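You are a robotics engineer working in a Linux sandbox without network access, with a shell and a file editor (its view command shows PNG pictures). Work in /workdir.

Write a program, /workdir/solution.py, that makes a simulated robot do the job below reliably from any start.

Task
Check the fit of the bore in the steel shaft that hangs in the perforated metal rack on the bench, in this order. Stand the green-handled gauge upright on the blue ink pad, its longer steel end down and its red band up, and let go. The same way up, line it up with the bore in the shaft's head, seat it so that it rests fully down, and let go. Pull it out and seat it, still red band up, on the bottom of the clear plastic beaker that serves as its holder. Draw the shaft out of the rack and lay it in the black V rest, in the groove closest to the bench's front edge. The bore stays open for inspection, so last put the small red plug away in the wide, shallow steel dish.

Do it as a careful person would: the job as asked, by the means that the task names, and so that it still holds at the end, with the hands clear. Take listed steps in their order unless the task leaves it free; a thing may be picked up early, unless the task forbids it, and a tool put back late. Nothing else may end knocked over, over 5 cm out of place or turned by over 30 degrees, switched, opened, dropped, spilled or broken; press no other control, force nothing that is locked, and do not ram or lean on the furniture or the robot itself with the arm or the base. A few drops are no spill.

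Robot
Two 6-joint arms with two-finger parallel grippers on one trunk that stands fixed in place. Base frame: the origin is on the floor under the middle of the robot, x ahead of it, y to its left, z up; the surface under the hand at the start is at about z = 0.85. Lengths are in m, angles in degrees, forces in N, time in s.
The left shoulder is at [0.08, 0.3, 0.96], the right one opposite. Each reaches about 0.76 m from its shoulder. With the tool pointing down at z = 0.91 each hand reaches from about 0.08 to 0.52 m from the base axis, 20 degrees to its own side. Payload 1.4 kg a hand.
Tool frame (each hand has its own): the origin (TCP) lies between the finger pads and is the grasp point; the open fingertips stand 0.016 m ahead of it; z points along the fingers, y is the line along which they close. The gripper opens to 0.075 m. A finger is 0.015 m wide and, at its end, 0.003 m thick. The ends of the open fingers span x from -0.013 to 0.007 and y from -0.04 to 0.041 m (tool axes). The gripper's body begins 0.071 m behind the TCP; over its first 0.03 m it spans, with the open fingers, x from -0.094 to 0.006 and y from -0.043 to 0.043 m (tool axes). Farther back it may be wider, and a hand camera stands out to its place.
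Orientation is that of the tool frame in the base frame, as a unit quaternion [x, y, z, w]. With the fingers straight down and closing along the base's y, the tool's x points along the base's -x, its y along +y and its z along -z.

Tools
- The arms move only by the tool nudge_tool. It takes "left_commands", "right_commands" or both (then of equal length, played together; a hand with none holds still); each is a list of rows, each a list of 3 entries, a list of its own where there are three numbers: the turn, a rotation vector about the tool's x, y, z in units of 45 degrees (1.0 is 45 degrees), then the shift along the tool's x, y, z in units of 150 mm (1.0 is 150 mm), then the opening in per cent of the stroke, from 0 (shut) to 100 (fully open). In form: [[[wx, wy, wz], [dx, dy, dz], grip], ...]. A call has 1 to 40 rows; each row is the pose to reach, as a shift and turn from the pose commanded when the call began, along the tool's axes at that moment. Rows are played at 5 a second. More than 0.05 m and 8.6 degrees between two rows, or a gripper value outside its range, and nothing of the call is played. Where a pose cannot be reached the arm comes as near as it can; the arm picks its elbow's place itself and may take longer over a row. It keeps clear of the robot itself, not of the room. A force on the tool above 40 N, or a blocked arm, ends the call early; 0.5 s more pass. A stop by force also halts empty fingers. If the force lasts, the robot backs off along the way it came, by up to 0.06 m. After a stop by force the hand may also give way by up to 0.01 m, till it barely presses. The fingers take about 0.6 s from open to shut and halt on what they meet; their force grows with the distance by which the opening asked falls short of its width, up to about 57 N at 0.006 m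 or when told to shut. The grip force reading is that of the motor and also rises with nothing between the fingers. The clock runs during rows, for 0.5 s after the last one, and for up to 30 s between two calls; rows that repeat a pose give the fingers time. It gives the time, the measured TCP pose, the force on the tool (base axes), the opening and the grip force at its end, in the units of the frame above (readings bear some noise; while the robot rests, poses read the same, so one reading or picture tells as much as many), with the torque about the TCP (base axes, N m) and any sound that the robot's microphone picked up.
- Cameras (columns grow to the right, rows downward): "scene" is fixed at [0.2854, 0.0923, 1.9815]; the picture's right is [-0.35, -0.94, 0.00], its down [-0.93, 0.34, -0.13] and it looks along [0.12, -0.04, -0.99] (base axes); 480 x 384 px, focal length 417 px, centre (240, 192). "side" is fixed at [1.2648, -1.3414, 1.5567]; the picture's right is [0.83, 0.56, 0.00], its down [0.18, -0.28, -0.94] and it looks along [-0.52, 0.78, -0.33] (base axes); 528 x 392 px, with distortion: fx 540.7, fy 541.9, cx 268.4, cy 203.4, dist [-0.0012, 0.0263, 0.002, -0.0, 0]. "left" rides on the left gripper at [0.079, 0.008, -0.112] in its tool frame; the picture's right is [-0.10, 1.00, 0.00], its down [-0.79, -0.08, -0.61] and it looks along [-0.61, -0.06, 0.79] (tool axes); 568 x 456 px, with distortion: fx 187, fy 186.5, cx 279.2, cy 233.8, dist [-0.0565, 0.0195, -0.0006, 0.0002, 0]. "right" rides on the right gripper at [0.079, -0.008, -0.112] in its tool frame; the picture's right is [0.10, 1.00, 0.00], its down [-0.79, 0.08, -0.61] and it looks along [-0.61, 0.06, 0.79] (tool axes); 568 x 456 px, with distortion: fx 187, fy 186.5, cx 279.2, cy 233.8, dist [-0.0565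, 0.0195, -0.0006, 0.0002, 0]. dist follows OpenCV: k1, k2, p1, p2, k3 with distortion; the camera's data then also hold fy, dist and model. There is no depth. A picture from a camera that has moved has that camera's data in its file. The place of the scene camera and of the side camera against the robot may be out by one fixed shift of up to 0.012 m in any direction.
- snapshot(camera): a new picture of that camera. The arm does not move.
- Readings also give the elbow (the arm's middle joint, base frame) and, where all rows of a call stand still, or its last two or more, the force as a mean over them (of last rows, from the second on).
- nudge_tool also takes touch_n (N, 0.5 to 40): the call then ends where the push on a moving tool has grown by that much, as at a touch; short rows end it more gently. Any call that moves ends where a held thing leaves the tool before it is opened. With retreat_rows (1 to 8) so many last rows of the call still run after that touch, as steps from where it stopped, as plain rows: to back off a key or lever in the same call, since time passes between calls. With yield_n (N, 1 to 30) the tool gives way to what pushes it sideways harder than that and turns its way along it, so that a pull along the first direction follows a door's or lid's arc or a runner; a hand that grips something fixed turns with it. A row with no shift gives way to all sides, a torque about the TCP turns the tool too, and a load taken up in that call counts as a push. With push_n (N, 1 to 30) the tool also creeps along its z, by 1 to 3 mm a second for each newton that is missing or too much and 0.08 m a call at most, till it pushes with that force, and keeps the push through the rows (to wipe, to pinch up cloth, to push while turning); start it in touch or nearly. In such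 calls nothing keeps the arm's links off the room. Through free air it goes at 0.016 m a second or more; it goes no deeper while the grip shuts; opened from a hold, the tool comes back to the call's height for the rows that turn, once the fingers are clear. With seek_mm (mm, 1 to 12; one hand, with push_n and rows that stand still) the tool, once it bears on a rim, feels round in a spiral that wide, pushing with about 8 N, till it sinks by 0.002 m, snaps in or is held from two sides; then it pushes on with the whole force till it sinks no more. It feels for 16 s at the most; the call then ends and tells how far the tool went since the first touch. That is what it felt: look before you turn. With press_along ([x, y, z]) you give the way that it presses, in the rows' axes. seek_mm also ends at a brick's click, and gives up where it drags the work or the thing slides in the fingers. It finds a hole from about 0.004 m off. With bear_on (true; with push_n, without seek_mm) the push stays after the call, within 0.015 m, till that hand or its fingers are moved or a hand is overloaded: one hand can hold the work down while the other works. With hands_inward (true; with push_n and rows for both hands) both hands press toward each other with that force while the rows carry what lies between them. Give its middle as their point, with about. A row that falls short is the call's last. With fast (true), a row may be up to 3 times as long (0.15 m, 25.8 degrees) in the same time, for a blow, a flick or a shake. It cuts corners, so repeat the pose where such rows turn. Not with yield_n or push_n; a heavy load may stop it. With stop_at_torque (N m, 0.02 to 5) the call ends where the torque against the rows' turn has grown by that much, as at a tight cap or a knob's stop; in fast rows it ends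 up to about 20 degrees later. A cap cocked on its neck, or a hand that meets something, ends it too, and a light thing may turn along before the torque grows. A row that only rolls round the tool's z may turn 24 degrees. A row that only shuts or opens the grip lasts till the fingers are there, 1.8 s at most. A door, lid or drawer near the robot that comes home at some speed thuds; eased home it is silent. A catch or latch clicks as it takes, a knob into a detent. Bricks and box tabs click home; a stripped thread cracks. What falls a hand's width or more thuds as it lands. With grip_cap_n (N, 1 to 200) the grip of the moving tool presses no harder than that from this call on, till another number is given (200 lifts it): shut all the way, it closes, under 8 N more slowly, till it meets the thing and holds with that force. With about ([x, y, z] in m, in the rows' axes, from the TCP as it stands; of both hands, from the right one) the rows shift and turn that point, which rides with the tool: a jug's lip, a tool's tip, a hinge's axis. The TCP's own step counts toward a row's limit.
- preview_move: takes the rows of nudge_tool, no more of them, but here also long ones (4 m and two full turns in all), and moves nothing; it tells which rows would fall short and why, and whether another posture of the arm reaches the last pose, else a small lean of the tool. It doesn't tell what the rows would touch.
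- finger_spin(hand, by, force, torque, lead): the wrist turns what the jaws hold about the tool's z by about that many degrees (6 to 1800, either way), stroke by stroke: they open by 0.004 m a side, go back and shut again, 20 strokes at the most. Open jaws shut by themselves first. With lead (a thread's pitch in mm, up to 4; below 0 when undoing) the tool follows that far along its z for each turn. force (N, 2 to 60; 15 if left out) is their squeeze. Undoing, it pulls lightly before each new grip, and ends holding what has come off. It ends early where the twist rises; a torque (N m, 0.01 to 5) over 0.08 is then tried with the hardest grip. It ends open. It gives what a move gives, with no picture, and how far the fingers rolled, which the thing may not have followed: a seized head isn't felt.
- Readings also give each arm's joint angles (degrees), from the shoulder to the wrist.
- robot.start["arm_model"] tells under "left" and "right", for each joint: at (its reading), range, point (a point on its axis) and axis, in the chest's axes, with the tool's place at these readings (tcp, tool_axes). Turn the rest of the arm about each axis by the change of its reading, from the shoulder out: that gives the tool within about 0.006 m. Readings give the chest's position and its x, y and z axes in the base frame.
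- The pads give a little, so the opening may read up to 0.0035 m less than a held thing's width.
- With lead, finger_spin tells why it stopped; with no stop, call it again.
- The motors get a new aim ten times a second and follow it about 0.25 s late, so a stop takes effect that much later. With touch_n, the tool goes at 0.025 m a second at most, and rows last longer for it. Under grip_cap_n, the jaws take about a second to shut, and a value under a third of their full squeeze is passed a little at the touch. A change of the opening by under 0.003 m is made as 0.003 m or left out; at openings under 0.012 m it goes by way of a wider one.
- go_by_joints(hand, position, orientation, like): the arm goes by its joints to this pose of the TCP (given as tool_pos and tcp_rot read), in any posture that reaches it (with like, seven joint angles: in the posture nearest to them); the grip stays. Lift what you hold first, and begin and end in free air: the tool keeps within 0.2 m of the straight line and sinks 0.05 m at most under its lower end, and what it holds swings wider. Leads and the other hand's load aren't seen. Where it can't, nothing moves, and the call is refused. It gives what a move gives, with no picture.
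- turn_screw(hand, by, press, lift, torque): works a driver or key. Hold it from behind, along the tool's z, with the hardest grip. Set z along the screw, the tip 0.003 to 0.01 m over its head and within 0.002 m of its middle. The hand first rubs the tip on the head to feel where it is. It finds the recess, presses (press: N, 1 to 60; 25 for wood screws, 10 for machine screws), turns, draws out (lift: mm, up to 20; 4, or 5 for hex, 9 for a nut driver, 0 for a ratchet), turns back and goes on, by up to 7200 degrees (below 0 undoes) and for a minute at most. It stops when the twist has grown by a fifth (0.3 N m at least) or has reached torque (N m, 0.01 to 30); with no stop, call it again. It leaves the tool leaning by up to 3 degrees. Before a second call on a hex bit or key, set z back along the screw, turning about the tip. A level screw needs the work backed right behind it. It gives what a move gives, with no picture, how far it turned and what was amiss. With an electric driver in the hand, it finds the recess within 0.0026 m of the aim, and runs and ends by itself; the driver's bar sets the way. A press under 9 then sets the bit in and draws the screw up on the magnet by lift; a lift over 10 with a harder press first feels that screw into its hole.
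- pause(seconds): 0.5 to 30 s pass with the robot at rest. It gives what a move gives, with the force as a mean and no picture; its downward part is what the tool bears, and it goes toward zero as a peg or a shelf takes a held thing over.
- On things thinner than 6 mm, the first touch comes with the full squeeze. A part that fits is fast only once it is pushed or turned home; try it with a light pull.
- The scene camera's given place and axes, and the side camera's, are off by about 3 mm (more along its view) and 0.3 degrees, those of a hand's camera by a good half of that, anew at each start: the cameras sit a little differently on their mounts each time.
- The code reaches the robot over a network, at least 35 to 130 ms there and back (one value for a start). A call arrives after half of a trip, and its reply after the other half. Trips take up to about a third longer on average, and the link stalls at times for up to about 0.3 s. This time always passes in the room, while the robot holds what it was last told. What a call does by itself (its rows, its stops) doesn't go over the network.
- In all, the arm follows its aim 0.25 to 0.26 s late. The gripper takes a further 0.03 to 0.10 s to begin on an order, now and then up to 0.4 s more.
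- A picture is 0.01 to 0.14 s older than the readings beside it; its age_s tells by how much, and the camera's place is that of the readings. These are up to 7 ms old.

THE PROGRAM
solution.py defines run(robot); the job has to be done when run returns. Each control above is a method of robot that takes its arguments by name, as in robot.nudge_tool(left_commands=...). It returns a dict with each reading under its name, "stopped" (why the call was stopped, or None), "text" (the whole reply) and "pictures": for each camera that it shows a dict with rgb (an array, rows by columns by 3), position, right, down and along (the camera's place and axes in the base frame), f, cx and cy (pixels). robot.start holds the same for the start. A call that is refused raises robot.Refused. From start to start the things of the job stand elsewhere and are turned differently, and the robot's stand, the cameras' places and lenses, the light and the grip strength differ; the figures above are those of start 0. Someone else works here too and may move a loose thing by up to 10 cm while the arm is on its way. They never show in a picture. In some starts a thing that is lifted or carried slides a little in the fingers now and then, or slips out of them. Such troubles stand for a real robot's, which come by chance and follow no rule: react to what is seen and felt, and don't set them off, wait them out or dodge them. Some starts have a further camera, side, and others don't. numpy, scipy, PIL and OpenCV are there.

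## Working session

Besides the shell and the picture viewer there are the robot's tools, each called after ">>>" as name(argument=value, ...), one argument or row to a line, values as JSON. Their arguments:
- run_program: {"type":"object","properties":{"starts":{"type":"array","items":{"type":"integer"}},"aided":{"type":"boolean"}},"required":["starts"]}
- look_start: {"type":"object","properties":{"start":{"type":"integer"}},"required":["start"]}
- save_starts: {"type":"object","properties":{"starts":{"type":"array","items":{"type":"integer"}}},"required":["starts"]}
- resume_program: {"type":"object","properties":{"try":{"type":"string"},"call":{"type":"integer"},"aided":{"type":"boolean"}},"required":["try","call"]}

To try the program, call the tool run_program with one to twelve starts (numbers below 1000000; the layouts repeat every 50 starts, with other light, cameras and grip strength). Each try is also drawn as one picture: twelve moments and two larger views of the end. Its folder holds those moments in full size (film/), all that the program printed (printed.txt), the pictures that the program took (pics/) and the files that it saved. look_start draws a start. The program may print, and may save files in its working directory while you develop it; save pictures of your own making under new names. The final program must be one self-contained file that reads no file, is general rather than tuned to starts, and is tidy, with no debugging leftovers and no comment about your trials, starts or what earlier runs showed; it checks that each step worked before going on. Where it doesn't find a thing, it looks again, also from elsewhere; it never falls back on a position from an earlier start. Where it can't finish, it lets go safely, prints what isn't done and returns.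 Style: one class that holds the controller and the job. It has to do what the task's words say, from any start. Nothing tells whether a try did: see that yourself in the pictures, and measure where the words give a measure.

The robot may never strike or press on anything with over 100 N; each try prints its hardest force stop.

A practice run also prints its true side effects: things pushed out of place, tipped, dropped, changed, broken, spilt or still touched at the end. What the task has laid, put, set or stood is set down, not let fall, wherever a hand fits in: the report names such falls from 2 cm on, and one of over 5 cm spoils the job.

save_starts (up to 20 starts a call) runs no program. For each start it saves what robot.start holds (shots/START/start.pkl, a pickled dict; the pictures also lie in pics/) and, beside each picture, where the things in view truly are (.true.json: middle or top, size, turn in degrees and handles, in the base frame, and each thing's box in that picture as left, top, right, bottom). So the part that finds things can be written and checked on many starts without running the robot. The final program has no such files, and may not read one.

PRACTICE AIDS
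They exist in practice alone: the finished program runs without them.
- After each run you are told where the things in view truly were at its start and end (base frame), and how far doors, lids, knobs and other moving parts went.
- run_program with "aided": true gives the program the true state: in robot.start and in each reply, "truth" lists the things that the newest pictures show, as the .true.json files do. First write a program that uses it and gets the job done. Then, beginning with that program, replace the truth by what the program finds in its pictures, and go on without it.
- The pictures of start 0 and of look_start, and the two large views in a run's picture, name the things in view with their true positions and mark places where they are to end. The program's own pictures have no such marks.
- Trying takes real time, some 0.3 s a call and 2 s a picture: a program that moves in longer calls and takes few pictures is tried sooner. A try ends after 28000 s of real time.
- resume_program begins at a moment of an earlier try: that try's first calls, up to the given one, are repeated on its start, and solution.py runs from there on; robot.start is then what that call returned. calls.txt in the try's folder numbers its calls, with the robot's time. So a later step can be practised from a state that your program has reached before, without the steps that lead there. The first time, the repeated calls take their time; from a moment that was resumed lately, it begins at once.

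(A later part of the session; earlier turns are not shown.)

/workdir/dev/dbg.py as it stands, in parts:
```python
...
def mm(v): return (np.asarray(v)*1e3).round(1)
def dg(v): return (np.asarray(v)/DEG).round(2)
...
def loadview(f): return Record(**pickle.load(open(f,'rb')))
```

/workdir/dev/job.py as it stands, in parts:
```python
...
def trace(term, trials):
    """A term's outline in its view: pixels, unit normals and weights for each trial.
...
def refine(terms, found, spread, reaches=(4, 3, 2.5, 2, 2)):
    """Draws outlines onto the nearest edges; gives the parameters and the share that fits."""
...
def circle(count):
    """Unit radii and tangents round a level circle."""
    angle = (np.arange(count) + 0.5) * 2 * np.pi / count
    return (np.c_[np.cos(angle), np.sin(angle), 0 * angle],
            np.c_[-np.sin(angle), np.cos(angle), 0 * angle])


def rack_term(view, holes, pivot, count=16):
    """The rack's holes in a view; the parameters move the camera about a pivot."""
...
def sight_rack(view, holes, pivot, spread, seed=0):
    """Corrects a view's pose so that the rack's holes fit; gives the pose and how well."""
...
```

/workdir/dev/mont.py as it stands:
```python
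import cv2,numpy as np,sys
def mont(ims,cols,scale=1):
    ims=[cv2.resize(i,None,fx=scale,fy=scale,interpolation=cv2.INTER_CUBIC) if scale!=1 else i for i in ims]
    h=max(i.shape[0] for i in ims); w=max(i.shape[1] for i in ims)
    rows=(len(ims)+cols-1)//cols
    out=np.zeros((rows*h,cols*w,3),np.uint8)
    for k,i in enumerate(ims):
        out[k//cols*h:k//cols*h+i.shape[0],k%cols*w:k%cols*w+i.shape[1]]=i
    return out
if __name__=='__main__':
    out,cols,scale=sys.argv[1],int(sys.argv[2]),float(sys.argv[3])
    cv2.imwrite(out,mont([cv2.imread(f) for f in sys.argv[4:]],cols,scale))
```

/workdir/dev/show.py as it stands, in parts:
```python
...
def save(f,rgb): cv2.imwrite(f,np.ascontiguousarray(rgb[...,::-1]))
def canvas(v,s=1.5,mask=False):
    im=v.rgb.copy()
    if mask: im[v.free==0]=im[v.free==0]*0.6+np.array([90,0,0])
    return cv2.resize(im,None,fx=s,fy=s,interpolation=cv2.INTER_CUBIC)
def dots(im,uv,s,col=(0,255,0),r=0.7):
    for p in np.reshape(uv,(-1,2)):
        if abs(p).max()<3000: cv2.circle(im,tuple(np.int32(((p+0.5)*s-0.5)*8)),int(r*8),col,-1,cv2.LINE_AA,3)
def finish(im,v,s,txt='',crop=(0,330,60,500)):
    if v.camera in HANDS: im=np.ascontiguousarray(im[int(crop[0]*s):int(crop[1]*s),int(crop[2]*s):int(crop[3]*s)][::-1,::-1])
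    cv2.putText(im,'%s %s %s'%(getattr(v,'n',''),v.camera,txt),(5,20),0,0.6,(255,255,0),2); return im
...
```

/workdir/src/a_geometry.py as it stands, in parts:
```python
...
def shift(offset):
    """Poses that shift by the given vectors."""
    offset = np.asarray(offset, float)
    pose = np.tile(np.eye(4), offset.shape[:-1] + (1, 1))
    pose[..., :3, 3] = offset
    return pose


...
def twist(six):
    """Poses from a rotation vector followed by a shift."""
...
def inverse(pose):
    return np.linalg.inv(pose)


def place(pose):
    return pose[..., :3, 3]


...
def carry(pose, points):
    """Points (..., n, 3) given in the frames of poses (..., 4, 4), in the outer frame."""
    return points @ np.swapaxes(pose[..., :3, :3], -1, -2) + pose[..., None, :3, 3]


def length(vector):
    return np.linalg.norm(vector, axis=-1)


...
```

>>> run_program(
  starts=[3,12,38,21],
  aided=true,
)

```text
start 3: the program ran to its end; ended at 59 s after 32 calls; force stops 0; side effects: none; picture: runs/011_start3/film.png
truly, at the start (base frame, m): green plug gauge middle [0.447, -0.07, 0.863], turned -90.0 degrees; ink pad top [0.377, -0.42, 0.864], turned -74.0 degrees; shaft bore at A4 top [0.65, -0.018, 0.999], turned -90.0 degrees; beaker top [0.352, -0.235, 0.854], turned 178.0 degrees; steel shaft middle [0.65, -0.018, 0.948], turned -16.0 degrees; black V rest front groove top [0.61, -0.35, 0.868], turned -90.0 degrees; red bore plug middle [0.432, 0.012, 0.867], turned 112.0 degrees; steel parts dish middle [0.399, 0.203, 0.871], turned 21.0 degrees; plastic beaker middle [0.352, -0.235, 0.893], turned 178.0 degrees; ink pad middle [0.412, -0.41, 0.858], turned -74.0 degrees; left bench drawer middle [0.483, 0.42, 0.74], slid to 0.0 (shut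 0.0, open 0.34); right bench drawer middle [0.483, -0.479, 0.74], slid to 0.0 (shut 0.0, open 0.34); leak tester start button middle [0.61, 0.478, 0.886], slid to -0.0 (shut 0.0, open 0.004); leak tester power switch middle [0.607, 0.527, 0.879], turned to 0.0 degrees (shut 0.0, open 90.0)
truly, at the end (base frame, m): green plug gauge middle [0.447, -0.07, 0.863], turned -90.0 degrees; ink pad top [0.377, -0.42, 0.864], turned -74.0 degrees; shaft bore at A4 top [0.65, -0.018, 0.999], turned -90.0 degrees; beaker top [0.352, -0.235, 0.854], turned 178.0 degrees; steel shaft middle [0.65, -0.018, 0.948], turned -16.0 degrees; black V rest front groove top [0.61, -0.35, 0.868], turned -90.0 degrees; red bore plug middle [0.432, 0.012, 0.867], turned 112.0 degrees; steel parts dish middle [0.399, 0.203, 0.871], turned 21.0 degrees; ink pad middle [0.412, -0.41, 0.858], turned -74.0 degrees; plastic beaker middle [0.352, -0.235, 0.893], turned 178.0 degrees; leak tester power switch middle [0.607, 0.527, 0.879], turned to 0.0 degrees (shut 0.0, open 90.0); leak tester start button middle [0.61, 0.478, 0.886], slid to -0.0 (shut 0.0, open 0.004); laser marker door middle [0.69, 0.709, 1.061], turned to 0.0 degrees (shut 0.0, open 115.0)
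truly, parts that move: left bench drawer slides from 0 (shut) to 340 (open) mm: 0 at the start, 0 to 0 on the way, 0 at the end; right bench drawer slides from 0 (shut) to 340 (open) mm: 0 at the start, 0 to 0 on the way, 0 at the end; leak tester start button slides from 0 (shut) to 4 (open) mm: -0 at the start, -0 to -0 on the way, -0 at the end; leak tester power switch turns from 0 (shut) to 90 (open) degrees: 0 at the start, 0 to 0 on the way, 0 at the end; laser marker door turns from 0 (shut) to 115 (open) degrees: 0 at the start, 0 to 0 on the way, 0 at the end; clamp wedge bolt slides from 0 (shut) to 72 (open) mm: 0 at the start, 0 to 0 on the way, 0 at the end; red sealing clamp turns from 0 (shut) to 100 (open) degrees: 100 at the start, 100 to 100 on the way, 100 at the end

start 12: the program ran to its end; ended at 63 s after 32 calls; force stops 0; side effects: none; picture: runs/011_start12/film.png
truly, at the start (base frame, m): green plug gauge middle [0.497, -0.07, 0.863], turned -90.0 degrees; ink pad top [0.568, -0.358, 0.864], turned 132.0 degrees; shaft bore at A4 top [0.7, -0.018, 0.999], turned -90.0 degrees; beaker top [0.572, -0.168, 0.854], turned -77.0 degrees; steel shaft middle [0.7, -0.018, 0.948], turned -16.0 degrees; black V rest front groove top [0.66, -0.35, 0.868], turned -90.0 degrees; red bore plug middle [0.516, -0.013, 0.867], turned 128.0 degrees; steel parts dish middle [0.521, 0.257, 0.871], turned 0.0 degrees; ink pad middle [0.541, -0.382, 0.858], turned 132.0 degrees; plastic beaker middle [0.572, -0.168, 0.893], turned -77.0 degrees; left bench drawer middle [0.533, 0.42, 0.74], slid to 0.0 (shut 0.0, open 0.34); right bench drawer middle [0.533, -0.479, 0.74], slid to 0.0 (shut 0.0, open 0.34); leak tester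 start button middle [0.66, 0.478, 0.886], slid to -0.0 (shut 0.0, open 0.004); leak tester power switch middle [0.657, 0.527, 0.879], turned to 0.0 degrees (shut 0.0, open 90.0)
truly, at the end (base frame, m): green plug gauge middle [0.497, -0.07, 0.863], turned -90.0 degrees; ink pad top [0.568, -0.358, 0.864], turned 132.0 degrees; shaft bore at A4 top [0.7, -0.018, 0.999], turned -90.0 degrees; beaker top [0.572, -0.168, 0.854], turned -77.0 degrees; steel shaft middle [0.7, -0.018, 0.948], turned -16.0 degrees; black V rest front groove top [0.66, -0.35, 0.868], turned -90.0 degrees; red bore plug middle [0.516, -0.013, 0.867], turned 128.0 degrees; steel parts dish middle [0.521, 0.257, 0.871], turned 0.0 degrees; ink pad middle [0.541, -0.382, 0.858], turned 132.0 degrees
truly, parts that move: left bench drawer slides from 0 (shut) to 340 (open) mm: 0 at the start, 0 to 0 on the way, 0 at the end; right bench drawer slides from 0 (shut) to 340 (open) mm: 0 at the start, 0 to 0 on the way, 0 at the end; leak tester start button slides from 0 (shut) to 4 (open) mm: -0 at the start, -0 to -0 on the way, -0 at the end; leak tester power switch turns from 0 (shut) to 90 (open) degrees: 0 at the start, 0 to 0 on the way, 0 at the end; clamp wedge bolt slides from 0 (shut) to 72 (open) mm: 0 at the start, 0 to 0 on the way, 0 at the end; red sealing clamp turns from 0 (shut) to 100 (open) degrees: 100 at the start, 100 to 100 on the way, 100 at the end

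start 38: the program ran to its end; ended at 59 s after 32 calls; force stops 0; side effects: none; picture: runs/011_start38/film.png
truly, at the start (base frame, m): green plug gauge middle [0.547, -0.02, 0.863], turned -90.0 degrees; ink pad top [0.466, -0.321, 0.864], turned 179.0 degrees; shaft bore at A4 top [0.75, 0.032, 0.999], turned -90.0 degrees; beaker top [0.488, -0.155, 0.854], turned -130.0 degrees; steel shaft middle [0.75, 0.032, 0.948], turned -16.0 degrees; black V rest front groove top [0.71, -0.3, 0.868], turned -90.0 degrees; red bore plug middle [0.649, -0.036, 0.867], turned 178.0 degrees; steel parts dish middle [0.553, 0.253, 0.871], turned 157.0 degrees; ink pad middle [0.466, -0.357, 0.858], turned 179.0 degrees; plastic beaker middle [0.488, -0.155, 0.893], turned -130.0 degrees; right bench drawer middle [0.583, -0.429, 0.74], slid to 0.0 (shut 0.0, open 0.34); left bench drawer middle [0.583, 0.47, 0.74], slid to 0.0 (shut 0.0, open 0.34); leak tester start button middle [0.71, 0.528, 0.886], slid to -0.0 (shut 0.0, open 0.004); leak tester power switch middle [0.707, 0.577, 0.879], turned to 0.0 degrees (shut 0.0, open 90.0)
truly, at the end (base frame, m): green plug gauge middle [0.547, -0.02, 0.863], turned -90.0 degrees; ink pad top [0.466, -0.321, 0.864], turned 179.0 degrees; shaft bore at A4 top [0.75, 0.032, 0.999], turned -90.0 degrees; beaker top [0.488, -0.155, 0.854], turned -130.0 degrees; steel shaft middle [0.75, 0.032, 0.948], turned -16.0 degrees; black V rest front groove top [0.71, -0.3, 0.868], turned -90.0 degrees; red bore plug middle [0.649, -0.036, 0.867], turned 178.0 degrees; steel parts dish middle [0.553, 0.253, 0.871], turned 157.0 degrees; ink pad middle [0.466, -0.357, 0.858], turned 179.0 degrees
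truly, parts that move: right bench drawer slides from 0 (shut) to 340 (open) mm: 0 at the start, 0 to 0 on the way, 0 at the end; left bench drawer slides from 0 (shut) to 340 (open) mm: 0 at the start, 0 to 0 on the way, 0 at the end; leak tester start button slides from 0 (shut) to 4 (open) mm: -0 at the start, -0 to -0 on the way, -0 at the end; leak tester power switch turns from 0 (shut) to 90 (open) degrees: 0 at the start, 0 to 0 on the way, 0 at the end; clamp wedge bolt slides from 0 (shut) to 72 (open) mm: 0 at the start, 0 to 0 on the way, 0 at the end

start 21: the program ran to its end; ended at 59 s after 32 calls; force stops 0; side effects: none; picture: runs/011_start21/film.png
truly, at the start (base frame, m): green plug gauge middle [0.397, -0.02, 0.863], turned -90.0 degrees; ink pad top [0.396, -0.201, 0.864], turned 94.0 degrees; shaft bore at A4 top [0.6, 0.032, 0.999], turned -90.0 degrees; beaker top [0.511, -0.166, 0.854], turned -31.0 degrees; steel shaft middle [0.6, 0.032, 0.948], turned -16.0 degrees; black V rest front groove top [0.56, -0.3, 0.868], turned -90.0 degrees; red bore plug middle [0.412, 0.03, 0.867], turned -166.0 degrees; steel parts dish middle [0.439, 0.178, 0.871], turned 177.0 degrees; ink pad middle [0.36, -0.203, 0.858], turned 94.0 degrees; plastic beaker middle [0.511, -0.166, 0.893], turned -31.0 degrees; right bench drawer middle [0.433, -0.429, 0.74], slid to 0.0 (shut 0.0, open 0.34); leak tester start button middle [0.56, 0.528, 0.886], slid to -0.0 (shut 0.0, open 0.004); leak tester power switch middle [0.557, 0.577, 0.879], turned to 0.0 degrees (shut 0.0, open 90.0); route card middle [0.61, -0.65, 0.85], turned -86.0 degrees
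truly, at the end (base frame, m): green plug gauge middle [0.397, -0.02, 0.863], turned -90.0 degrees; ink pad top [0.396, -0.201, 0.864], turned 94.0 degrees; shaft bore at A4 top [0.6, 0.032, 0.999], turned -90.0 degrees; beaker top [0.511, -0.166, 0.854], turned -31.0 degrees; steel shaft middle [0.6, 0.032, 0.948], turned -16.0 degrees; black V rest front groove top [0.56, -0.3, 0.868], turned -90.0 degrees; red bore plug middle [0.412, 0.03, 0.867], turned -166.0 degrees; steel parts dish middle [0.439, 0.178, 0.871], turned 177.0 degrees; laser marker door middle [0.64, 0.759, 1.061], turned to 0.0 degrees (shut 0.0, open 115.0); right bench drawer middle [0.433, -0.429, 0.74], slid to 0.0 (shut 0.0, open 0.34)
truly, parts that move: right bench drawer slides from 0 (shut) to 340 (open) mm: 0 at the start, 0 to 0 on the way, 0 at the end; leak tester start button slides from 0 (shut) to 4 (open) mm: -0 at the start, -0 to -0 on the way, -0 at the end; leak tester power switch turns from 0 (shut) to 90 (open) degrees: 0 at the start, 0 to 0 on the way, 0 at the end; clamp wedge bolt slides from 0 (shut) to 72 (open) mm: 0 at the start, 0 to 0 on the way, 0 at the end; laser marker door turns from 0 (shut) to 115 (open) degrees: 0 at the start, 0 to 0 on the way, 0 at the end; red sealing clamp turns from 0 (shut) to 100 (open) degrees: 100 at the start, 100 to 100 on the way, 100 at the end; left bench drawer slides from 0 (shut) to 340 (open) mm: 0 at the start, 0 to 0 on the way, 0 at the end
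```

```bash
cd /workdir; cut -c1-220 runs/011_start3/log.txt; grep -h sight runs/011_start{12,38,21}/log.txt | cut -c1-200
```

```text
   #1 t2.0 l n7 at [388.9 296.9 963.2] miss [-1.4 -0.  -1.9] dq [ 0.06 -0.    0.49 -0.15  0.11 -0.05] F [-4.1, -0.6, -3.6] gap 75.2   1.6s
   #1 t2.0 r n7 at [ 390.7 -299.3  962. ] miss [-0.6  0.7 -1.7] dq [ 0.12 -0.03  0.45 -0.3   0.    0.01] F [-0.5, 0.4, -1.7] gap 75.2   1.6s
   #2 t4.7 l n11 at [ 359.5  301.1 1101. ] miss [-0.5  1.1  1. ] dq [ 0.09  0.04 -0.32  0.36 -0.24 -0.06] F [1.6, -0.3, 2.9] gap 75.2   1.9s
   #2 t4.7 r n11 at [ 359.2 -300.2 1100.3] miss [-0.7 -0.2  0.3] dq [-0.42  0.08 -0.27  0.41 -0.73 -0.11] F [0.7, -1.1, 1.2] gap 75.2   1.9s
   #3 t7.8 l n12 at [ 279.2  560.4 1147.6] miss [-0.8  0.4 -2.4] dq [ 0.01 -0.26  0.82 -0.49 -0.33 -0.18] F [-1.5, -4.2, -5.9] gap 75.2   1.8s
   #3 t7.8 r n12 at [ 281.  -560.3 1148.9] miss [ 1.  -0.3 -1.1] dq [ 0.07  0.45 -0.34  0.29  0.07  0.44] F [2.9, -0.8, 2.9] gap 75.2   1.8s
   #4 t8.5 l n0 at [ 279.1  560.4 1147.6] miss [-0.9  0.4 -2.4] dq [ 0.03 -0.28  0.83 -0.49 -0.31 -0.17] F [-1.2, -2.2, -4.2] gap 75.2   0.7s
   #5 t9.2 r n0 at [ 280.6 -560.6 1148.8] miss [ 0.6 -0.6 -1.2] dq [ 0.03  0.38 -0.23  0.2   0.13  0.36] F [1.7, -0.5, 2.0] gap 75.2   0.4s
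   #6 look 0 scene
   #7 t14.8 l n18 at [ 571.5  206.9 1140.6] miss [-0.1 -0.7  0.7] dq [-0.22 -0.62  0.87 -0.72 -0.63 -0.09] F [-11.0, 0.3, -6.8] gap 75.2   3.4s
   #8 t15.6 l n1 at [ 571.5  206.9 1140.8] miss [-0.1 -0.7  0.9] dq [-0.22 -0.7   0.98 -0.85 -0.62 -0.01] F [-6.5, -1.0, -3.3] gap 75.2   0.8s
   #9 look 1 left
   sight True change [-1.89  0.04  2.24] [0.3 2.3 3.2] resid [-0.01  0.01  0.02] [-0.1  0.1 -0. ] err [ 0.05  0.24 -0.23  0.53 -1.98  0.83] [-0.1 -1.2  1.5] [-0.    0.    0.01] [-0.2  0.1 -0. ]
   #10 t19.2 l n12 at [ 596.8   80.4 1117.5] miss [ 0.  -0.1 -2.5] dq [ 0.02  0.16  0.06  0.14  0.04 -0.16] F [6.8, -2.2, 2.1] gap 75.2   2.1s
   #11 t20.0 l n1 at [ 596.8   80.3 1117.4] miss [ 0.  -0.2 -2.6] dq [ 0.    0.16  0.08  0.12  0.03 -0.16] F [5.5, -1.3, 1.7] gap 75.2   0.5s
   #12 look 2 left
   sight True change [ 0.06 -0.39  0.49] [-2.6 -2.5 -2.2] resid [-0.08 -0.15  0.27] [-0.5 -0.6 -0.4] err [ 0.07  0.47  0.13  0.15 -1.92  1.12] [-1.5 -1.1  2. ] [-0.07 -0.02  0.04] [-2.3  0.7 -0.4]
   #13 t23.9 l n13 at [ 448.8   35.5 1129.5] miss [ 0.3 -0.1 -0.5] dq [ 0.17 -0.21  0.37 -0.35  0.51 -0.05] F [0.2, -0.6, 0.2] gap 75.2   2.1s
   #14 t24.7 l n1 at [ 448.8   35.5 1129.5] miss [ 0.3 -0.1 -0.5] dq [ 0.17 -0.21  0.37 -0.35  0.51 -0.05] F [0.6, 0.1, -0.6] gap 75.2   0.4s
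   #15 look 3 left
   sight True change [0.16 0.08 0.74] [ 0.8  1.3 -2.3] resid [0.09 0.04 0.37] [ 0.   0.4 -0.4] err [-0.32  0.54 -0.06  0.27 -2.45  1.13] [-1.2  1.   2.5] [-0.06 -0.03  0.02] [-1.9  0.5 -0.8]
   #16 t28.5 l n13 at [ 378.   287.7 1079.8] miss [-1.7  0.2 -0.3] dq [-0.1  -0.29  0.23  0.09 -0.37 -0.22] F [3.4, 1.0, 3.9] gap 75.2   2.0s
   #17 t29.2 l n1 at [ 378.   287.7 1079.7] miss [-1.7  0.2 -0.4] dq [-0.1  -0.29  0.26  0.07 -0.37 -0.22] F [2.7, 0.0, 2.8] gap 75.2   0.6s
   #18 look 4 left
   sight True change [ 0.4   0.13 -0.19] [-0.4  3.2  0.4] resid [ 0.27  0.1  -0.09] [-0.3  2.1  0.4] err [-0.33  0.61 -0.36  0.59 -2.55  1.07] [-0.6  0.6  1.7] [-0.06 -0.06 -0.  ] [-1.8  1.1 -1. ]
   #19 t34.3 l n20 at [ 279.5  559.3 1150.4] miss [-0.5 -0.7  0.5] dq [ 0.2  -0.06 -0.09  0.21  0.49  0.2 ] F [1.5, 1.2, 1.6] gap 75.2   2.9s
   #20 t38.7 r n19 at [ 565.4 -176.8 1141.4] miss [ 0.5 -0.7  1.4] dq [-0.1   0.28 -0.74  0.37 -0.09 -0.06] F [2.2, -1.1, 2.4] gap 75.2   3.0s
   #21 t39.4 r n1 at [ 565.5 -176.9 1141.2] miss [ 0.6 -0.8  1.2] dq [-0.11  0.28 -0.69  0.33 -0.1  -0.08] F [-2.6, 0.7, -2.0] gap 75.2   0.4s
   #22 look 5 right
   sight True change [-2.49  1.11 -3.3 ] [4.2 0.3 6.2] resid [-0.01 -0.01 -0.04] [0.1 0.1 0. ] err [ 0.07  0.06 -0.39 -0.09  2.06 -1.67] [0.2 6.9 2.6] [-0.   -0.   -0.01] [0.3 0.2 0. ]
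   #23 t43.1 r n12 at [ 582.2  -47.1 1117.3] miss [ 0.1  0.6 -2.7] dq [-0.04  0.21  0.07  0.04 -0.24  0.31] F [0.9, -1.2, 0.4] gap 75.2   2.0s
   #24 t43.8 r n1 at [ 582.1  -47.  1117.3] miss [-0.   0.7 -2.7] dq [ 0.01  0.21  0.05  0.08 -0.09  0.27] F [3.4, 1.3, 2.7] gap 75.2   0.4s
   #25 look 6 right
   sight True change [0.51 0.56 0.09] [1.9 0.4 0.3] resid [0.18 0.2  0.12] [0.5 0.2 0.2] err [-0.02  0.37 -0.42  0.02  1.78 -1.96] [-1.2  8.8  3.9] [-0.03  0.03  0.01] [0.4 1.2 0.3]
   #26 t47.8 r n13 at [ 431.   -11.3 1128.6] miss [-0.3  0.7 -1.4] dq [ 0.02 -0.35  0.85 -0.72 -0.23  0.01] F [0.4, -1.2, -2.3] gap 75.2   2.2s
   #27 t48.5 r n1 at [ 431.   -11.3 1128.7] miss [-0.3  0.7 -1.3] dq [ 0.02 -0.33  0.81 -0.69 -0.23  0.01] F [0.4, -1.3, -2.5] gap 75.2   0.6s
   #28 look 7 right
   sight True change [-0.24 -0.08 -0.37] [3.5 0.8 0.2] resid [-0.13 -0.01 -0.26] [1.1 0.3 0. ] err [ 0.13  0.53 -0.52 -0.13  1.88 -1.93] [-2.8  7.1  3.3] [-0.05  0.   -0.03] [1.1 1.9 1.3]
   #29 t52.5 r n13 at [ 378.9 -268.1 1080.5] miss [ 0.7 -0.3  0.5] dq [ 0.12  0.07 -0.22  0.02  0.32 -0.12] F [3.4, 0.4, 2.1] gap 75.2   2.2s
   #30 t53.2 r n1 at [ 378.9 -268.4 1080.4] miss [ 0.7 -0.6  0.4] dq [ 0.07  0.07 -0.2  -0.    0.34 -0.02] F [3.0, 1.0, 1.8] gap 75.2   0.4s
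   #31 look 8 right
   sight True change [-0.27 -0.09  0.02] [ 0.2 -1.6 -0.3] resid [-0.16 -0.05  0.03] [-0.1 -0.9 -0.2] err [ 0.07  0.5  -0.33 -0.33  1.77 -1.94] [-3.4  7.1  3.9] [-0.06 -0.02 -0.05] [1.1 1.5 1.5]
   #32 t58.5 r n21 at [ 279.6 -558.8 1150.4] miss [-0.4  1.2  0.3] dq [ 0.15 -0.38  0.36 -0.16  0.08 -0.25] F [1.1, -0.1, -0.7] gap 75.2   3.8s
   sight True change [-1.92 -2.96  4.54] [9.2 3.3 0.8] resid [-0.01 -0.    0.02] [-0.  0. -0.] err [ 0.04  0.28 -0.2  -0.14 -1.09  4.08] [-2.9  1.5  0.8] [-0.   -0.    0.01] [-0.1  0.1 -0.1]
   sight True change [ 0.46 -0.62  0.75] [-1.8  0.5 -0.9] resid [ 0.03 -0.2   0.27] [-0.5  0.2 -0.3] err [ 0.2   0.53 -0.02 -0.06 -0.98  4.76] [-4.5 -1.4  2.5] [-0.07 -0.03 -0.  ] [-0.6  1.4  0.2]
   sight True change [0.24 0.05 0.6 ] [ 2.4  3.2 -0.6] resid [0.1  0.08 0.29] [ 0.5  0.7 -0.1] err [ 0.02  0.72 -0.04 -0.17 -1.33  4.91] [-4.6 -2.   4.7] [-0.07 -0.03 -0.03] [ 0.6  1.4 -0.9]
   sight False change [ 0.  0. -0.] [0. 0. 0.] resid [ 0.  0. -0.] [0. 0. 0.] err [ 0.02  0.72 -0.04 -0.17 -1.33  4.91] [-4.6 -2.   4.7] [-0.07 -0.03 -0.03] [ 0.6  1.4 -0.9]
   sight True change [0.77 0.77 0.94] [-1.3 14.3 -2.4] resid [ 0.02  0.   -0.01] [0.1 0.2 0. ] err [-0.06  0.14 -0.32  2.44 -1.43  0.09] [  6.3 -10.8   3.6] [ 0.01  0.   -0.  ] [0.2 0.5 0. ]
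   sight False change [-0. -0. -0.] [-0. -0.  0.] resid [-0. -0. -0.] [-0. -0.  0.] err [-0.06  0.14 -0.32  2.44 -1.43  0.09] [  6.3 -10.8   3.6] [ 0.01  0.   -0.  ] [0.2 0.5 0. ]
   sight True change [ 0.23  1.2  -0.18] [-2.5  1.2  8.2] resid [-0.18  0.06 -0.16] [-0.  -0.2  1.1] err [-1.15  0.41 -0.26  2.8  -2.6  -1.05] [ 6.2 -1.4  5. ] [-0.08 -0.06 -0.07] [0.5 1.2 0.3]
   sight False change [ 0. -0.  0.] [-0.  0. -0.] resid [ 0. -0.  0.] [-0.  0. -0.] err [-1.15  0.41 -0.26  2.8  -2.6  -1.05] [ 6.2 -1.4  5. ] [-0.08 -0.06 -0.07] [0.5 1.2 0.3]
   sight True change [-0.65  3.73 -0.52] [-12.5  -7.1   4.9] resid [-0.    0.02  0.02] [-0.1 -0.   0. ] err [-0.08  0.41 -0.07  2.34 -2.68 -2.32] [  2.2 -10.7   1. ] [-0.    0.01  0.01] [-0.2 -0.   0.
   sight True change [ 0.48 -0.42  0.21] [ 1.5 -2.   0.9] resid [ 0.07 -0.11 -0.02] [ 0.  -0.4  0.2] err [ 0.36  0.39 -0.09  2.84 -2.22 -1.78] [  4.4 -13.6   0.7] [-0.04 -0.01  0.  ] [-0.6 -0.4 -0.3]
   sight True change [-0.37  0.11  0.37] [ 0.9 -0.6 -2.4] resid [-0.19  0.02  0.17] [ 0.2  0.1 -0.3] err [-0.06  0.33 -0.22  2.95 -2.53 -1.93] [  5.3 -10.5   0.5] [-0.08  0.01  0.02] [-0.4 -1.  -0.7]
   sight True change [-0.14 -0.06  0.23] [ 0.8  1.1 -1.1] resid [-0.11 -0.04  0.15] [ 0.   0.6 -0.4] err [-0.08  0.54 -0.4   2.87 -2.53 -1.89] [  4.6 -10.1   1.4] [-0.08  0.02  0.03] [-0.6 -1.2 -1.1]
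   sight True change [-3.92  2.98 -2.2 ] [  1.5   9.  -16.9] resid [-0.04  0.01 -0.01] [ 0.1  0.1 -0.1] err [-0.22 -0.31 -0.59 -2.17  0.5  -0.34] [-20.4  -7.8   2.3] [-0.02  0.   -0.  ] [ 0.2  0.3 -0.
   sight True change [ 0.11  0.37 -0.11] [ 2.5 -3.5 -0.4] resid [-0.02  0.14 -0.06] [ 0.5 -0.9  0.1] err [-0.38  0.09 -0.47 -2.5   0.19 -0.55] [-21.7  -6.9   3. ] [-0.06  0.01 -0.04] [ 2.1  0.5 -0.6]
   sight True change [ 0.01 -0.21 -0.64] [ 0.2  3.2 -0.2] resid [-0.01 -0.12 -0.42] [ 0.2  0.7 -0. ] err [-0.17  0.32 -0.53 -2.73  0.49 -0.56] [-23.1  -7.3   4.5] [-0.05 -0.01 -0.04] [ 1.2  1.  -0.7]
   sight True change [-0.76 -0.48 -0.34] [ 0.7 -4.7 -0.4] resid [-0.5  -0.34 -0.22] [-0.2 -2.9 -0.4] err [-0.35  0.11 -0.04 -3.18  0.24 -0.62] [-23.9  -6.9   5. ] [-0.03 -0.09 -0.11] [ 1.4  0.1 -0.4]
   sight True change [-3.59 -3.81  0.64] [-9.7  6.1 -4.2] resid [-0.03 -0.02  0.  ] [-0.1  0.1 -0.1] err [ 0.02 -0.23 -0.59 -2.87  0.88 -0.88] [-10.3  -1.2   2.5] [-0.01 -0.01  0.  ] [-0.3  0.2 -0.1]
   sight True change [ 0.63 -0.91  0.14] [-0.5 -4.5  0.1] resid [ 0.06 -0.29 -0.03] [-0.3 -1.   0.1] err [ 0.47 -0.01 -0.46 -2.53  1.59 -0.23] [-8.9 -4.   2.5] [-0.1  -0.04  0.02] [-2.5  0.  -0.6]
   sight True change [0.11 0.08 0.15] [-5.8  1.9  3.8] resid [0.03 0.04 0.23] [-1.6  0.3  0.6] err [ 0.81  0.37 -0.38 -3.04  1.83 -0.08] [-13.   -5.8   2.7] [-0.05 -0.02  0.05] [-3.9  1.6  1.1]
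   sight True change [0.49 0.07 0.32] [-1.2  1.7 -1.1] resid [0.32 0.03 0.24] [-0.8  1.1 -0.5] err [ 0.83  0.45 -0.58 -2.94  1.67 -0.03] [-13.3  -5.9   2.7] [-0.01 -0.06  0.02] [-4.6  1.7  1. ]
   sight True change [-1.32 -2.69  0.38] [4.4 9.6 0.1] resid [-0.   -0.02 -0.03] [ 0.1  0.2 -0. ] err [-0.17  0.06 -0.37  1.91  2.11  2.13] [ 2.9 -4.6  3.6] [-0.   -0.01 -0.01] [ 0.3  0.4 -0. ]
   sight True change [0.1  0.37 0.27] [ 2.6 -2.3  0.1] resid [0.05 0.15 0.11] [ 0.5 -0.6  0.3] err [-0.21  0.37 -0.34  1.68  1.81  2.13] [ 1.9 -4.3  3.7] [-0.03  0.   -0.03] [ 1.4  0.7 -0.3]
   sight True change [-0.52 -0.14 -0.1 ] [ 2.4 -0.6  1.3] resid [-0.3  -0.05 -0.13] [ 0.6 -0.2  0.5] err [-0.21  0.39 -0.3   1.47  1.64  2.16] [ 1.2 -5.1  3. ] [-0.05 -0.07 -0.1 ] [2.1 1.  0.5]
   sight True change [-0.36 -0.07  0.06] [ 0.1 -2.  -1.7] resid [-0.22 -0.03  0.05] [-0.1 -1.4 -1. ] err [-0.29  0.46 -0.09  1.15  1.52  2.15] [ 0.  -5.6  4.5] [-0.07 -0.08 -0.12] [2.3 0.3 0.6]
```

```bash
cd /workdir; cat > /tmp/o.py <<'E'
import sys; sys.path.insert(0,'/workdir/dev')
from show import *
import glob
ims=[]
for r,n in [(12,4),(12,5),(12,6),(12,8),(3,8),(3,1)]:
    v=loadview(glob.glob('runs/011_start%d/v%03d_*'%(r,n))[0]); s=1.3; im=canvas(v,s)
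    t=rack_term(v,v.holes,place(v.pose)); uv,_,w=trace(t,np.zeros((1,6))); dots(im,uv[0],s)
    print(r,n,sight_rack(v,v.holes,place(v.pose),np.r_[[DEG]*3,[0.003]*3])[1])
    ims.append(finish(im,v,s))
save('v/a.png',mont(ims,3))
E
python /tmp/o.py
```

```text
12 4 0.5036713219633455
12 5 0.6344957650684645
12 6 0.5195768068125093
12 8 0.5148876659251446
3 8 0.6139824720058212
3 1 0.6634157150571004
```

View /workdir/v/a.png

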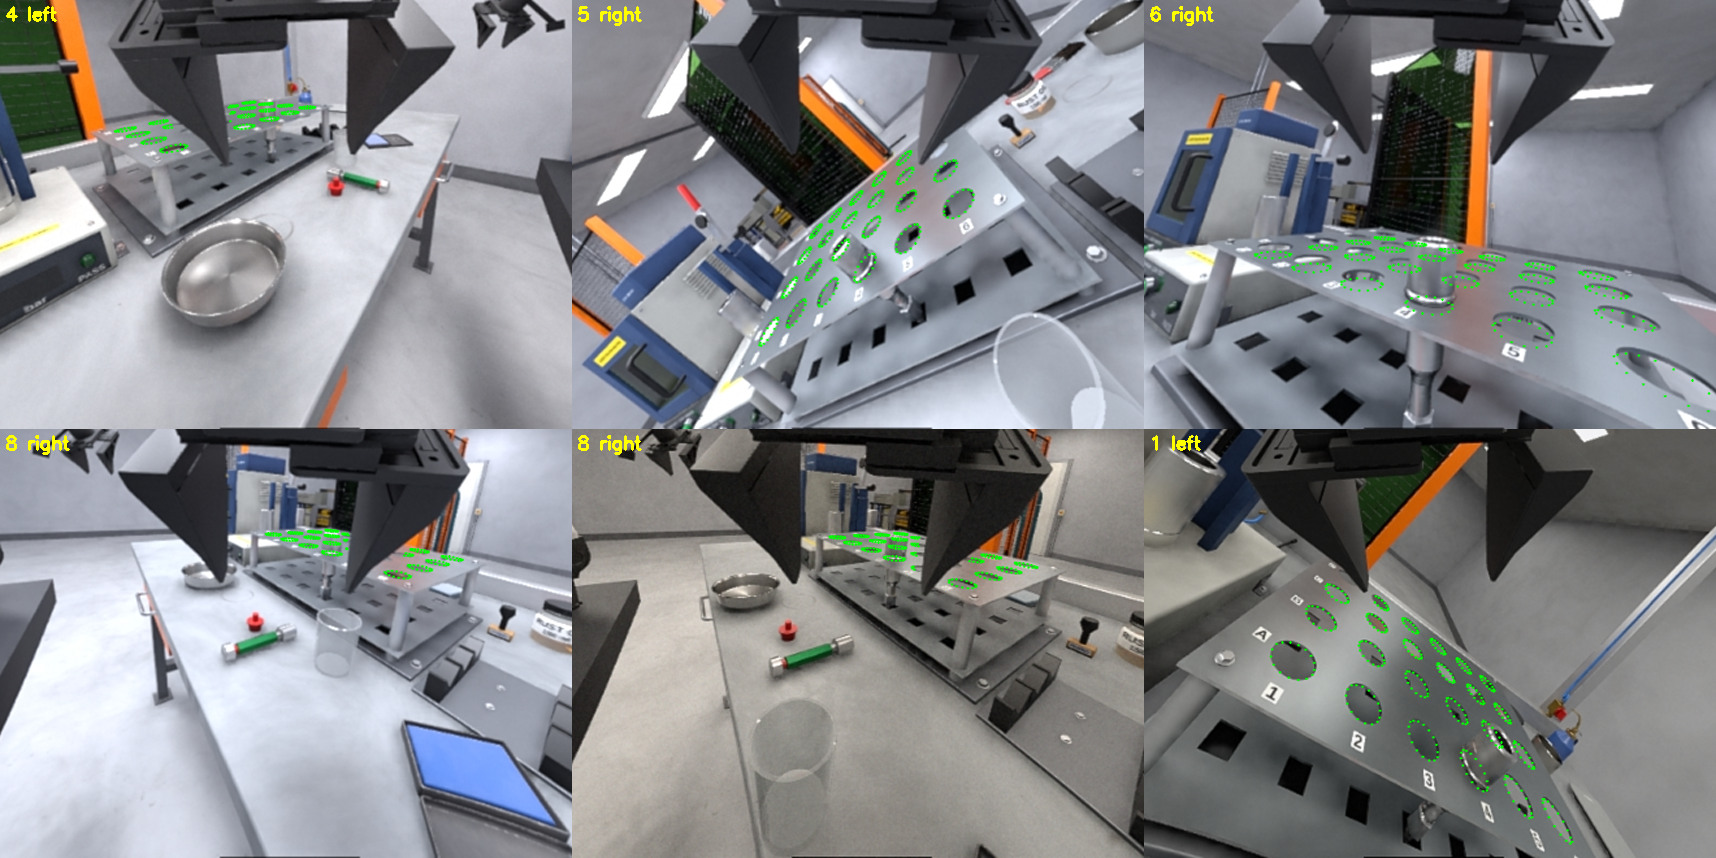

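```bash
cd /workdir; cat > /tmp/o.py <<'E'
import sys; sys.path.insert(0,'/workdir/dev')
from show import *
import glob
names=['low','sq','farT','farL','front','right','left','lowfront','r','px','frontz']
G0=np.array([0.880,0.0135,0.0015,0.001,0.057,0.06,0.06,0.057,0.0215,0.085,0.003]); SD=np.array([3,1,1,1,1,2,2,2,0.7,0.5,0.01])*1e-3
def model(v,g):
    low,sq,farT,farL,front,right,left,lowfront,r,px,fz=g
    H=v.holes.copy(); H[:,0]=H[0,0]+(H[:,0]-H[0,0])*px/0.085; eye=place(v.pose); H0=v.holes
    rad,tan=circle(24); away=H0-eye; far=(away[:,:2]/length(away[:,:2])[:,None])@rad[:,:2].T>0.2
    P=[(H[:,None]+r*rad-far[...,None]*[0,0,farT]).reshape(-1,3)]; D=[np.tile(tan,(24,1))]; W=[(np.where(far,.5,1)*np.minimum(1,length(away).min()/length(away))[:,None]*(np.arange(24)!=2)[:,None]).ravel()]
    n=np.repeat([[1,0,0],[0,1,0],[-1,0,0],[0,-1,0]],4,0); t=np.cross(n,[0,0,1]); s=np.tile([-.6,-.2,.2,.6],4)[:,None]
    far=away@n.T>0
    Q=(H[:,None]*[1,1,0]+[0,0,low]+sq*(n+s*t)-far[...,None]*[0,0,farL]).reshape(-1,3)
    Q0=(H0[:,None]*[1,1,0]+[0,0,0.88]+0.0135*(n+s*t)).reshape(-1,3)
    X=Q0+(eye-Q0)*((0.988-0.88)/(eye[2]-0.88)); lo,hi=H0.min(0),H0.max(0)
    vis=(X[:,0]<lo[0]-0.06)|(X[:,1]<lo[1]-0.063)|(X[:,1]>hi[1]+0.063)
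    P.append(Q); D.append(np.tile(t,(24,1))); W.append(vis*np.repeat(np.arange(24)!=2,16)*1.0)
    y=np.linspace(lo[1]-0.05,hi[1]+0.05,50); x=np.linspace(lo[0]-0.05,hi[0]+0.05,30); o=np.ones(50); p=np.ones(30)
    P+=[np.c_[o*(lo[0]-front),y,o*(RACK_TOP-fz)],np.c_[o*(lo[0]-lowfront),y,o*(low-fz)],np.c_[x,p*(lo[1]-right),p*(RACK_TOP-fz*(eye[1]<lo[1]-0.06))],np.c_[x,p*(hi[1]+left),p*(RACK_TOP-fz*(eye[1]>hi[1]+0.06))]]
    D+=[np.tile([0,1,0],(100,1)),np.tile([1,0,0],(60,1))]; W+=[np.ones(160)*0.7]
    return np.concatenate(P),np.concatenate(D),np.concatenate(W)
out=[];ims=[]
for f in sorted(glob.glob('runs/011_*/v00[1-35-7]*'))+sorted(glob.glob('runs/010_*/v00[1-8]*')):
    v=loadview(f)
    if not hasattr(v,'pose0'): continue
    pv=place(v.pose)
    def fn(X):
        M=[model(v,G0+x[6:]) for x in X]; back=shift(pv)@inverse(twist(X[:,:6]))@shift(-pv)
        P=np.array([m[0] for m in M]); return carry(back,P),carry(back,M[0][1])-place(back)[:,None],M[0][2]
    sd=np.r_[[0.5*DEG]*3,[0.003]*3,SD]
    x,q=refine([(v,'all',fn)],np.zeros(len(sd)),sd,(4,4,3,3,2.5,2,2))
    print(f[5:27],'%.2f'%q,dg(x[:3]),mm(x[3:6]),mm(G0+x[6:])); out.append(G0+x[6:])
    if len(ims)<4 and len(out)%5==1:
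        im=canvas(v,2); uv,_,w=trace((v,'all',fn),x[None]); dots(im,uv[0][w[0]>0],2); ims.append(finish(im,v,2,crop=(0,250,60,500)))
print(dict(zip(names,mm(np.median(out,0))))); print(mm(np.std(out,0)))
save('v/a.png',mont(ims,2))
E
python /tmp/o.py | cut -c1-170
```

```text
011_start12/v001_left. 0.73 [ 0.11 -0.06 -0.12] [ 0.1 -0.  -0.4] [881.   13.5   0.7   0.9  56.2  60.3  60.6  59.5  21.9  85.    3. ]
011_start12/v002_left. 0.71 [0.02 0.11 0.  ] [ 0.7 -0.3 -0.4] [880.9  14.    3.1   0.5  55.9  59.8  60.5  56.   22.   84.6   3. ]
011_start12/v003_left. 0.73 [ 0.31 -0.07  0.03] [-0.7 -1.3  0.4] [881.   13.5   0.3   1.6  57.   59.9  60.   57.   21.9  84.8   3. ]
011_start12/v005_right 0.76 [-0.07 -0.48  0.18] [-0.2 -0.4 -2.6] [880.4  13.5   0.3   1.3  55.8  61.   59.3  56.4  21.8  84.8   3. ]
011_start12/v007_right 0.76 [-0.02 -0.32 -0.06] [-1.1  0.5 -2.1] [880.5  13.6   0.2   1.9  56.2  60.   59.7  57.1  21.9  84.6   3. ]
011_start21/v001_left. 0.74 [-0.03  0.03 -0.11] [ 0.5  0.2 -0.9] [880.   13.5   3.1   1.   57.3  60.6  61.   57.   21.8  84.5   3. ]
011_start21/v002_left. 0.68 [ 0.07 -0.12  0.16] [-0.8 -0.7 -0.6] [880.   13.5   2.7   1.   56.5  60.6  60.9  57.   21.9  84.7   3. ]
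011_start21/v003_left. 0.79 [ 0.1  -0.14  0.02] [-0.6 -0.6 -1.3] [881.1  13.6   0.1   1.4  56.6  59.9  60.   56.   21.9  84.5   3. ]
011_start21/v005_right 0.89 [0.2  0.   0.21] [ 0.7 -0.8 -1.6] [880.3  14.    0.    1.3  55.9  61.1  59.5  57.   21.9  84.4   3. ]
011_start21/v006_right 0.70 [ 0.26 -0.08  0.18] [-0.5 -1.1 -1. ] [880.8  14.4   2.8   0.7  55.9  61.2  60.   57.1  21.8  84.3   3. ]
011_start21/v007_right 0.86 [0.04 0.06 0.04] [-0.7 -0.2  0.4] [880.8  13.9   0.1   1.4  56.4  60.   60.5  56.3  21.8  84.4   3. ]
011_start3/v001_left.p 0.78 [0.18 0.04 0.04] [-0.9 -0.5  0.7] [881.   14.    3.4   0.9  55.9  60.7  60.7  57.5  21.9  84.7   3. ]
011_start3/v002_left.p 0.71 [-0.    0.21 -0.07] [-0.2  0.4  0.4] [881.2  14.6   2.8   0.5  56.1  60.4  61.   57.   22.   84.6   3. ]
011_start3/v003_left.p 0.81 [ 0.13 -0.05  0.02] [-0.8 -0.7 -0.4] [880.7  13.9   0.2   1.1  56.4  60.2  59.8  56.   21.9  84.5   3. ]
011_start3/v005_right. 0.84 [ 0.02 -0.11  0.16] [ 0.  -0.7 -0.9] [880.7  14.    0.2   1.2  55.8  60.8  59.5  58.4  22.   84.6   3. ]
011_start3/v006_right. 0.82 [ 0.01 -0.29  0.04] [-0.7 -0.1 -1.3] [880.6  14.2   0.1   0.7  56.   60.3  60.   55.7  22.   84.2   3. ]
011_start3/v007_right. 0.83 [-0.01 -0.07  0.02] [-0.4  0.1 -0.1] [880.7  13.8   0.3   1.7  56.5  60.   59.9  56.7  21.7  84.6   3. ]
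011_start38/v001_left. 0.82 [ 0.23 -0.1  -0.12] [-0.2 -0.1 -0.5] [880.5  13.6   0.1   0.8  56.4  59.4  60.7  56.6  21.9  84.7   3. ]
011_start38/v002_left. 0.83 [-0.04 -0.15 -0.19] [-0.7  1.1 -0.9] [880.2  14.    0.2   0.2  56.   59.5  60.2  56.   21.9  84.5   3. ]
011_start38/v003_left. 0.84 [ 0.08 -0.13 -0.09] [-1.3  0.5 -0.8] [880.8  13.9   0.1   1.4  56.2  59.7  61.   57.6  21.8  84.7   3. ]
011_start38/v005_right 0.82 [-0.07 -0.2   0.15] [-0.6 -0.7 -1. ] [880.3  13.7   0.3   0.8  56.4  60.3  59.6  56.3  21.8  84.7   3. ]
011_start38/v006_right 0.81 [-0.09 -0.15  0.07] [-0.9 -0.4 -0.8] [880.3  14.2   0.1   0.4  56.4  60.3  60.   56.   21.9  84.6   3. ]
011_start38/v007_right 0.83 [ 0.01 -0.12 -0.01] [-1.1  0.  -0.9] [880.8  14.1  -0.    1.4  56.   60.8  59.7  57.3  21.9  84.7   3. ]
010_start0/v001_left.p 0.78 [ 0.18 -0.04  0.03] [-0.7 -0.6 -0.4] [880.8  13.6   0.4   1.   56.1  60.   61.8  58.9  22.   84.6   3. ]
010_start0/v002_left.p 0.81 [0.09 0.03 0.01] [-1.3 -0.4  0.4] [881.4  13.4   0.2   1.5  56.1  59.7  60.6  56.2  21.9  84.5   3. ]
010_start0/v003_left.p 0.78 [ 0.13  0.   -0.05] [-0.6 -0.1 -0.1] [880.2  13.7   0.1   1.   56.1  60.2  60.9  57.6  22.1  84.6   3. ]
010_start0/v004_left.p 0.69 [ 0.02 -0.09  0.  ] [-1.2  0.  -0.3] [880.   13.5   2.7   1.   57.   60.4  60.6  57.   21.9  84.5   3. ]
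010_start0/v005_right. 0.83 [0.09 0.   0.11] [ 0.  -0.6 -0.4] [880.8  13.3   0.6   1.5  55.8  61.   60.   56.7  21.8  84.6   3. ]
010_start0/v006_right. 0.83 [0.03 0.02 0.06] [-0.2 -0.5  0.4] [881.2  13.6   0.5   1.9  56.6  60.9  60.4  57.4  21.5  84.7   3. ]
010_start0/v007_right. 0.83 [-0.04 -0.01  0.21] [ 0.6 -0.7  0.2] [880.1  13.3   0.8   1.4  55.9  60.5  59.8  56.   21.6  84.7   3. ]
010_start0/v008_right. 0.72 [-0.1  -0.2   0.21] [-0.1 -0.7 -0.6] [880.5  14.3   0.4   0.8  56.1  60.7  60.1  55.6  21.8  84.6   3. ]
{'low': np.float64(880.7), 'sq': np.float64(13.7), 'farT': np.float64(0.3), 'farL': np.float64(1.0), 'front': np.float64(56.1), 'right': np.float64(60.3), 'left': np.floa
[0.4 0.3 1.1 0.4 0.4 0.5 0.6 0.9 0.1 0.1 0. ]
```

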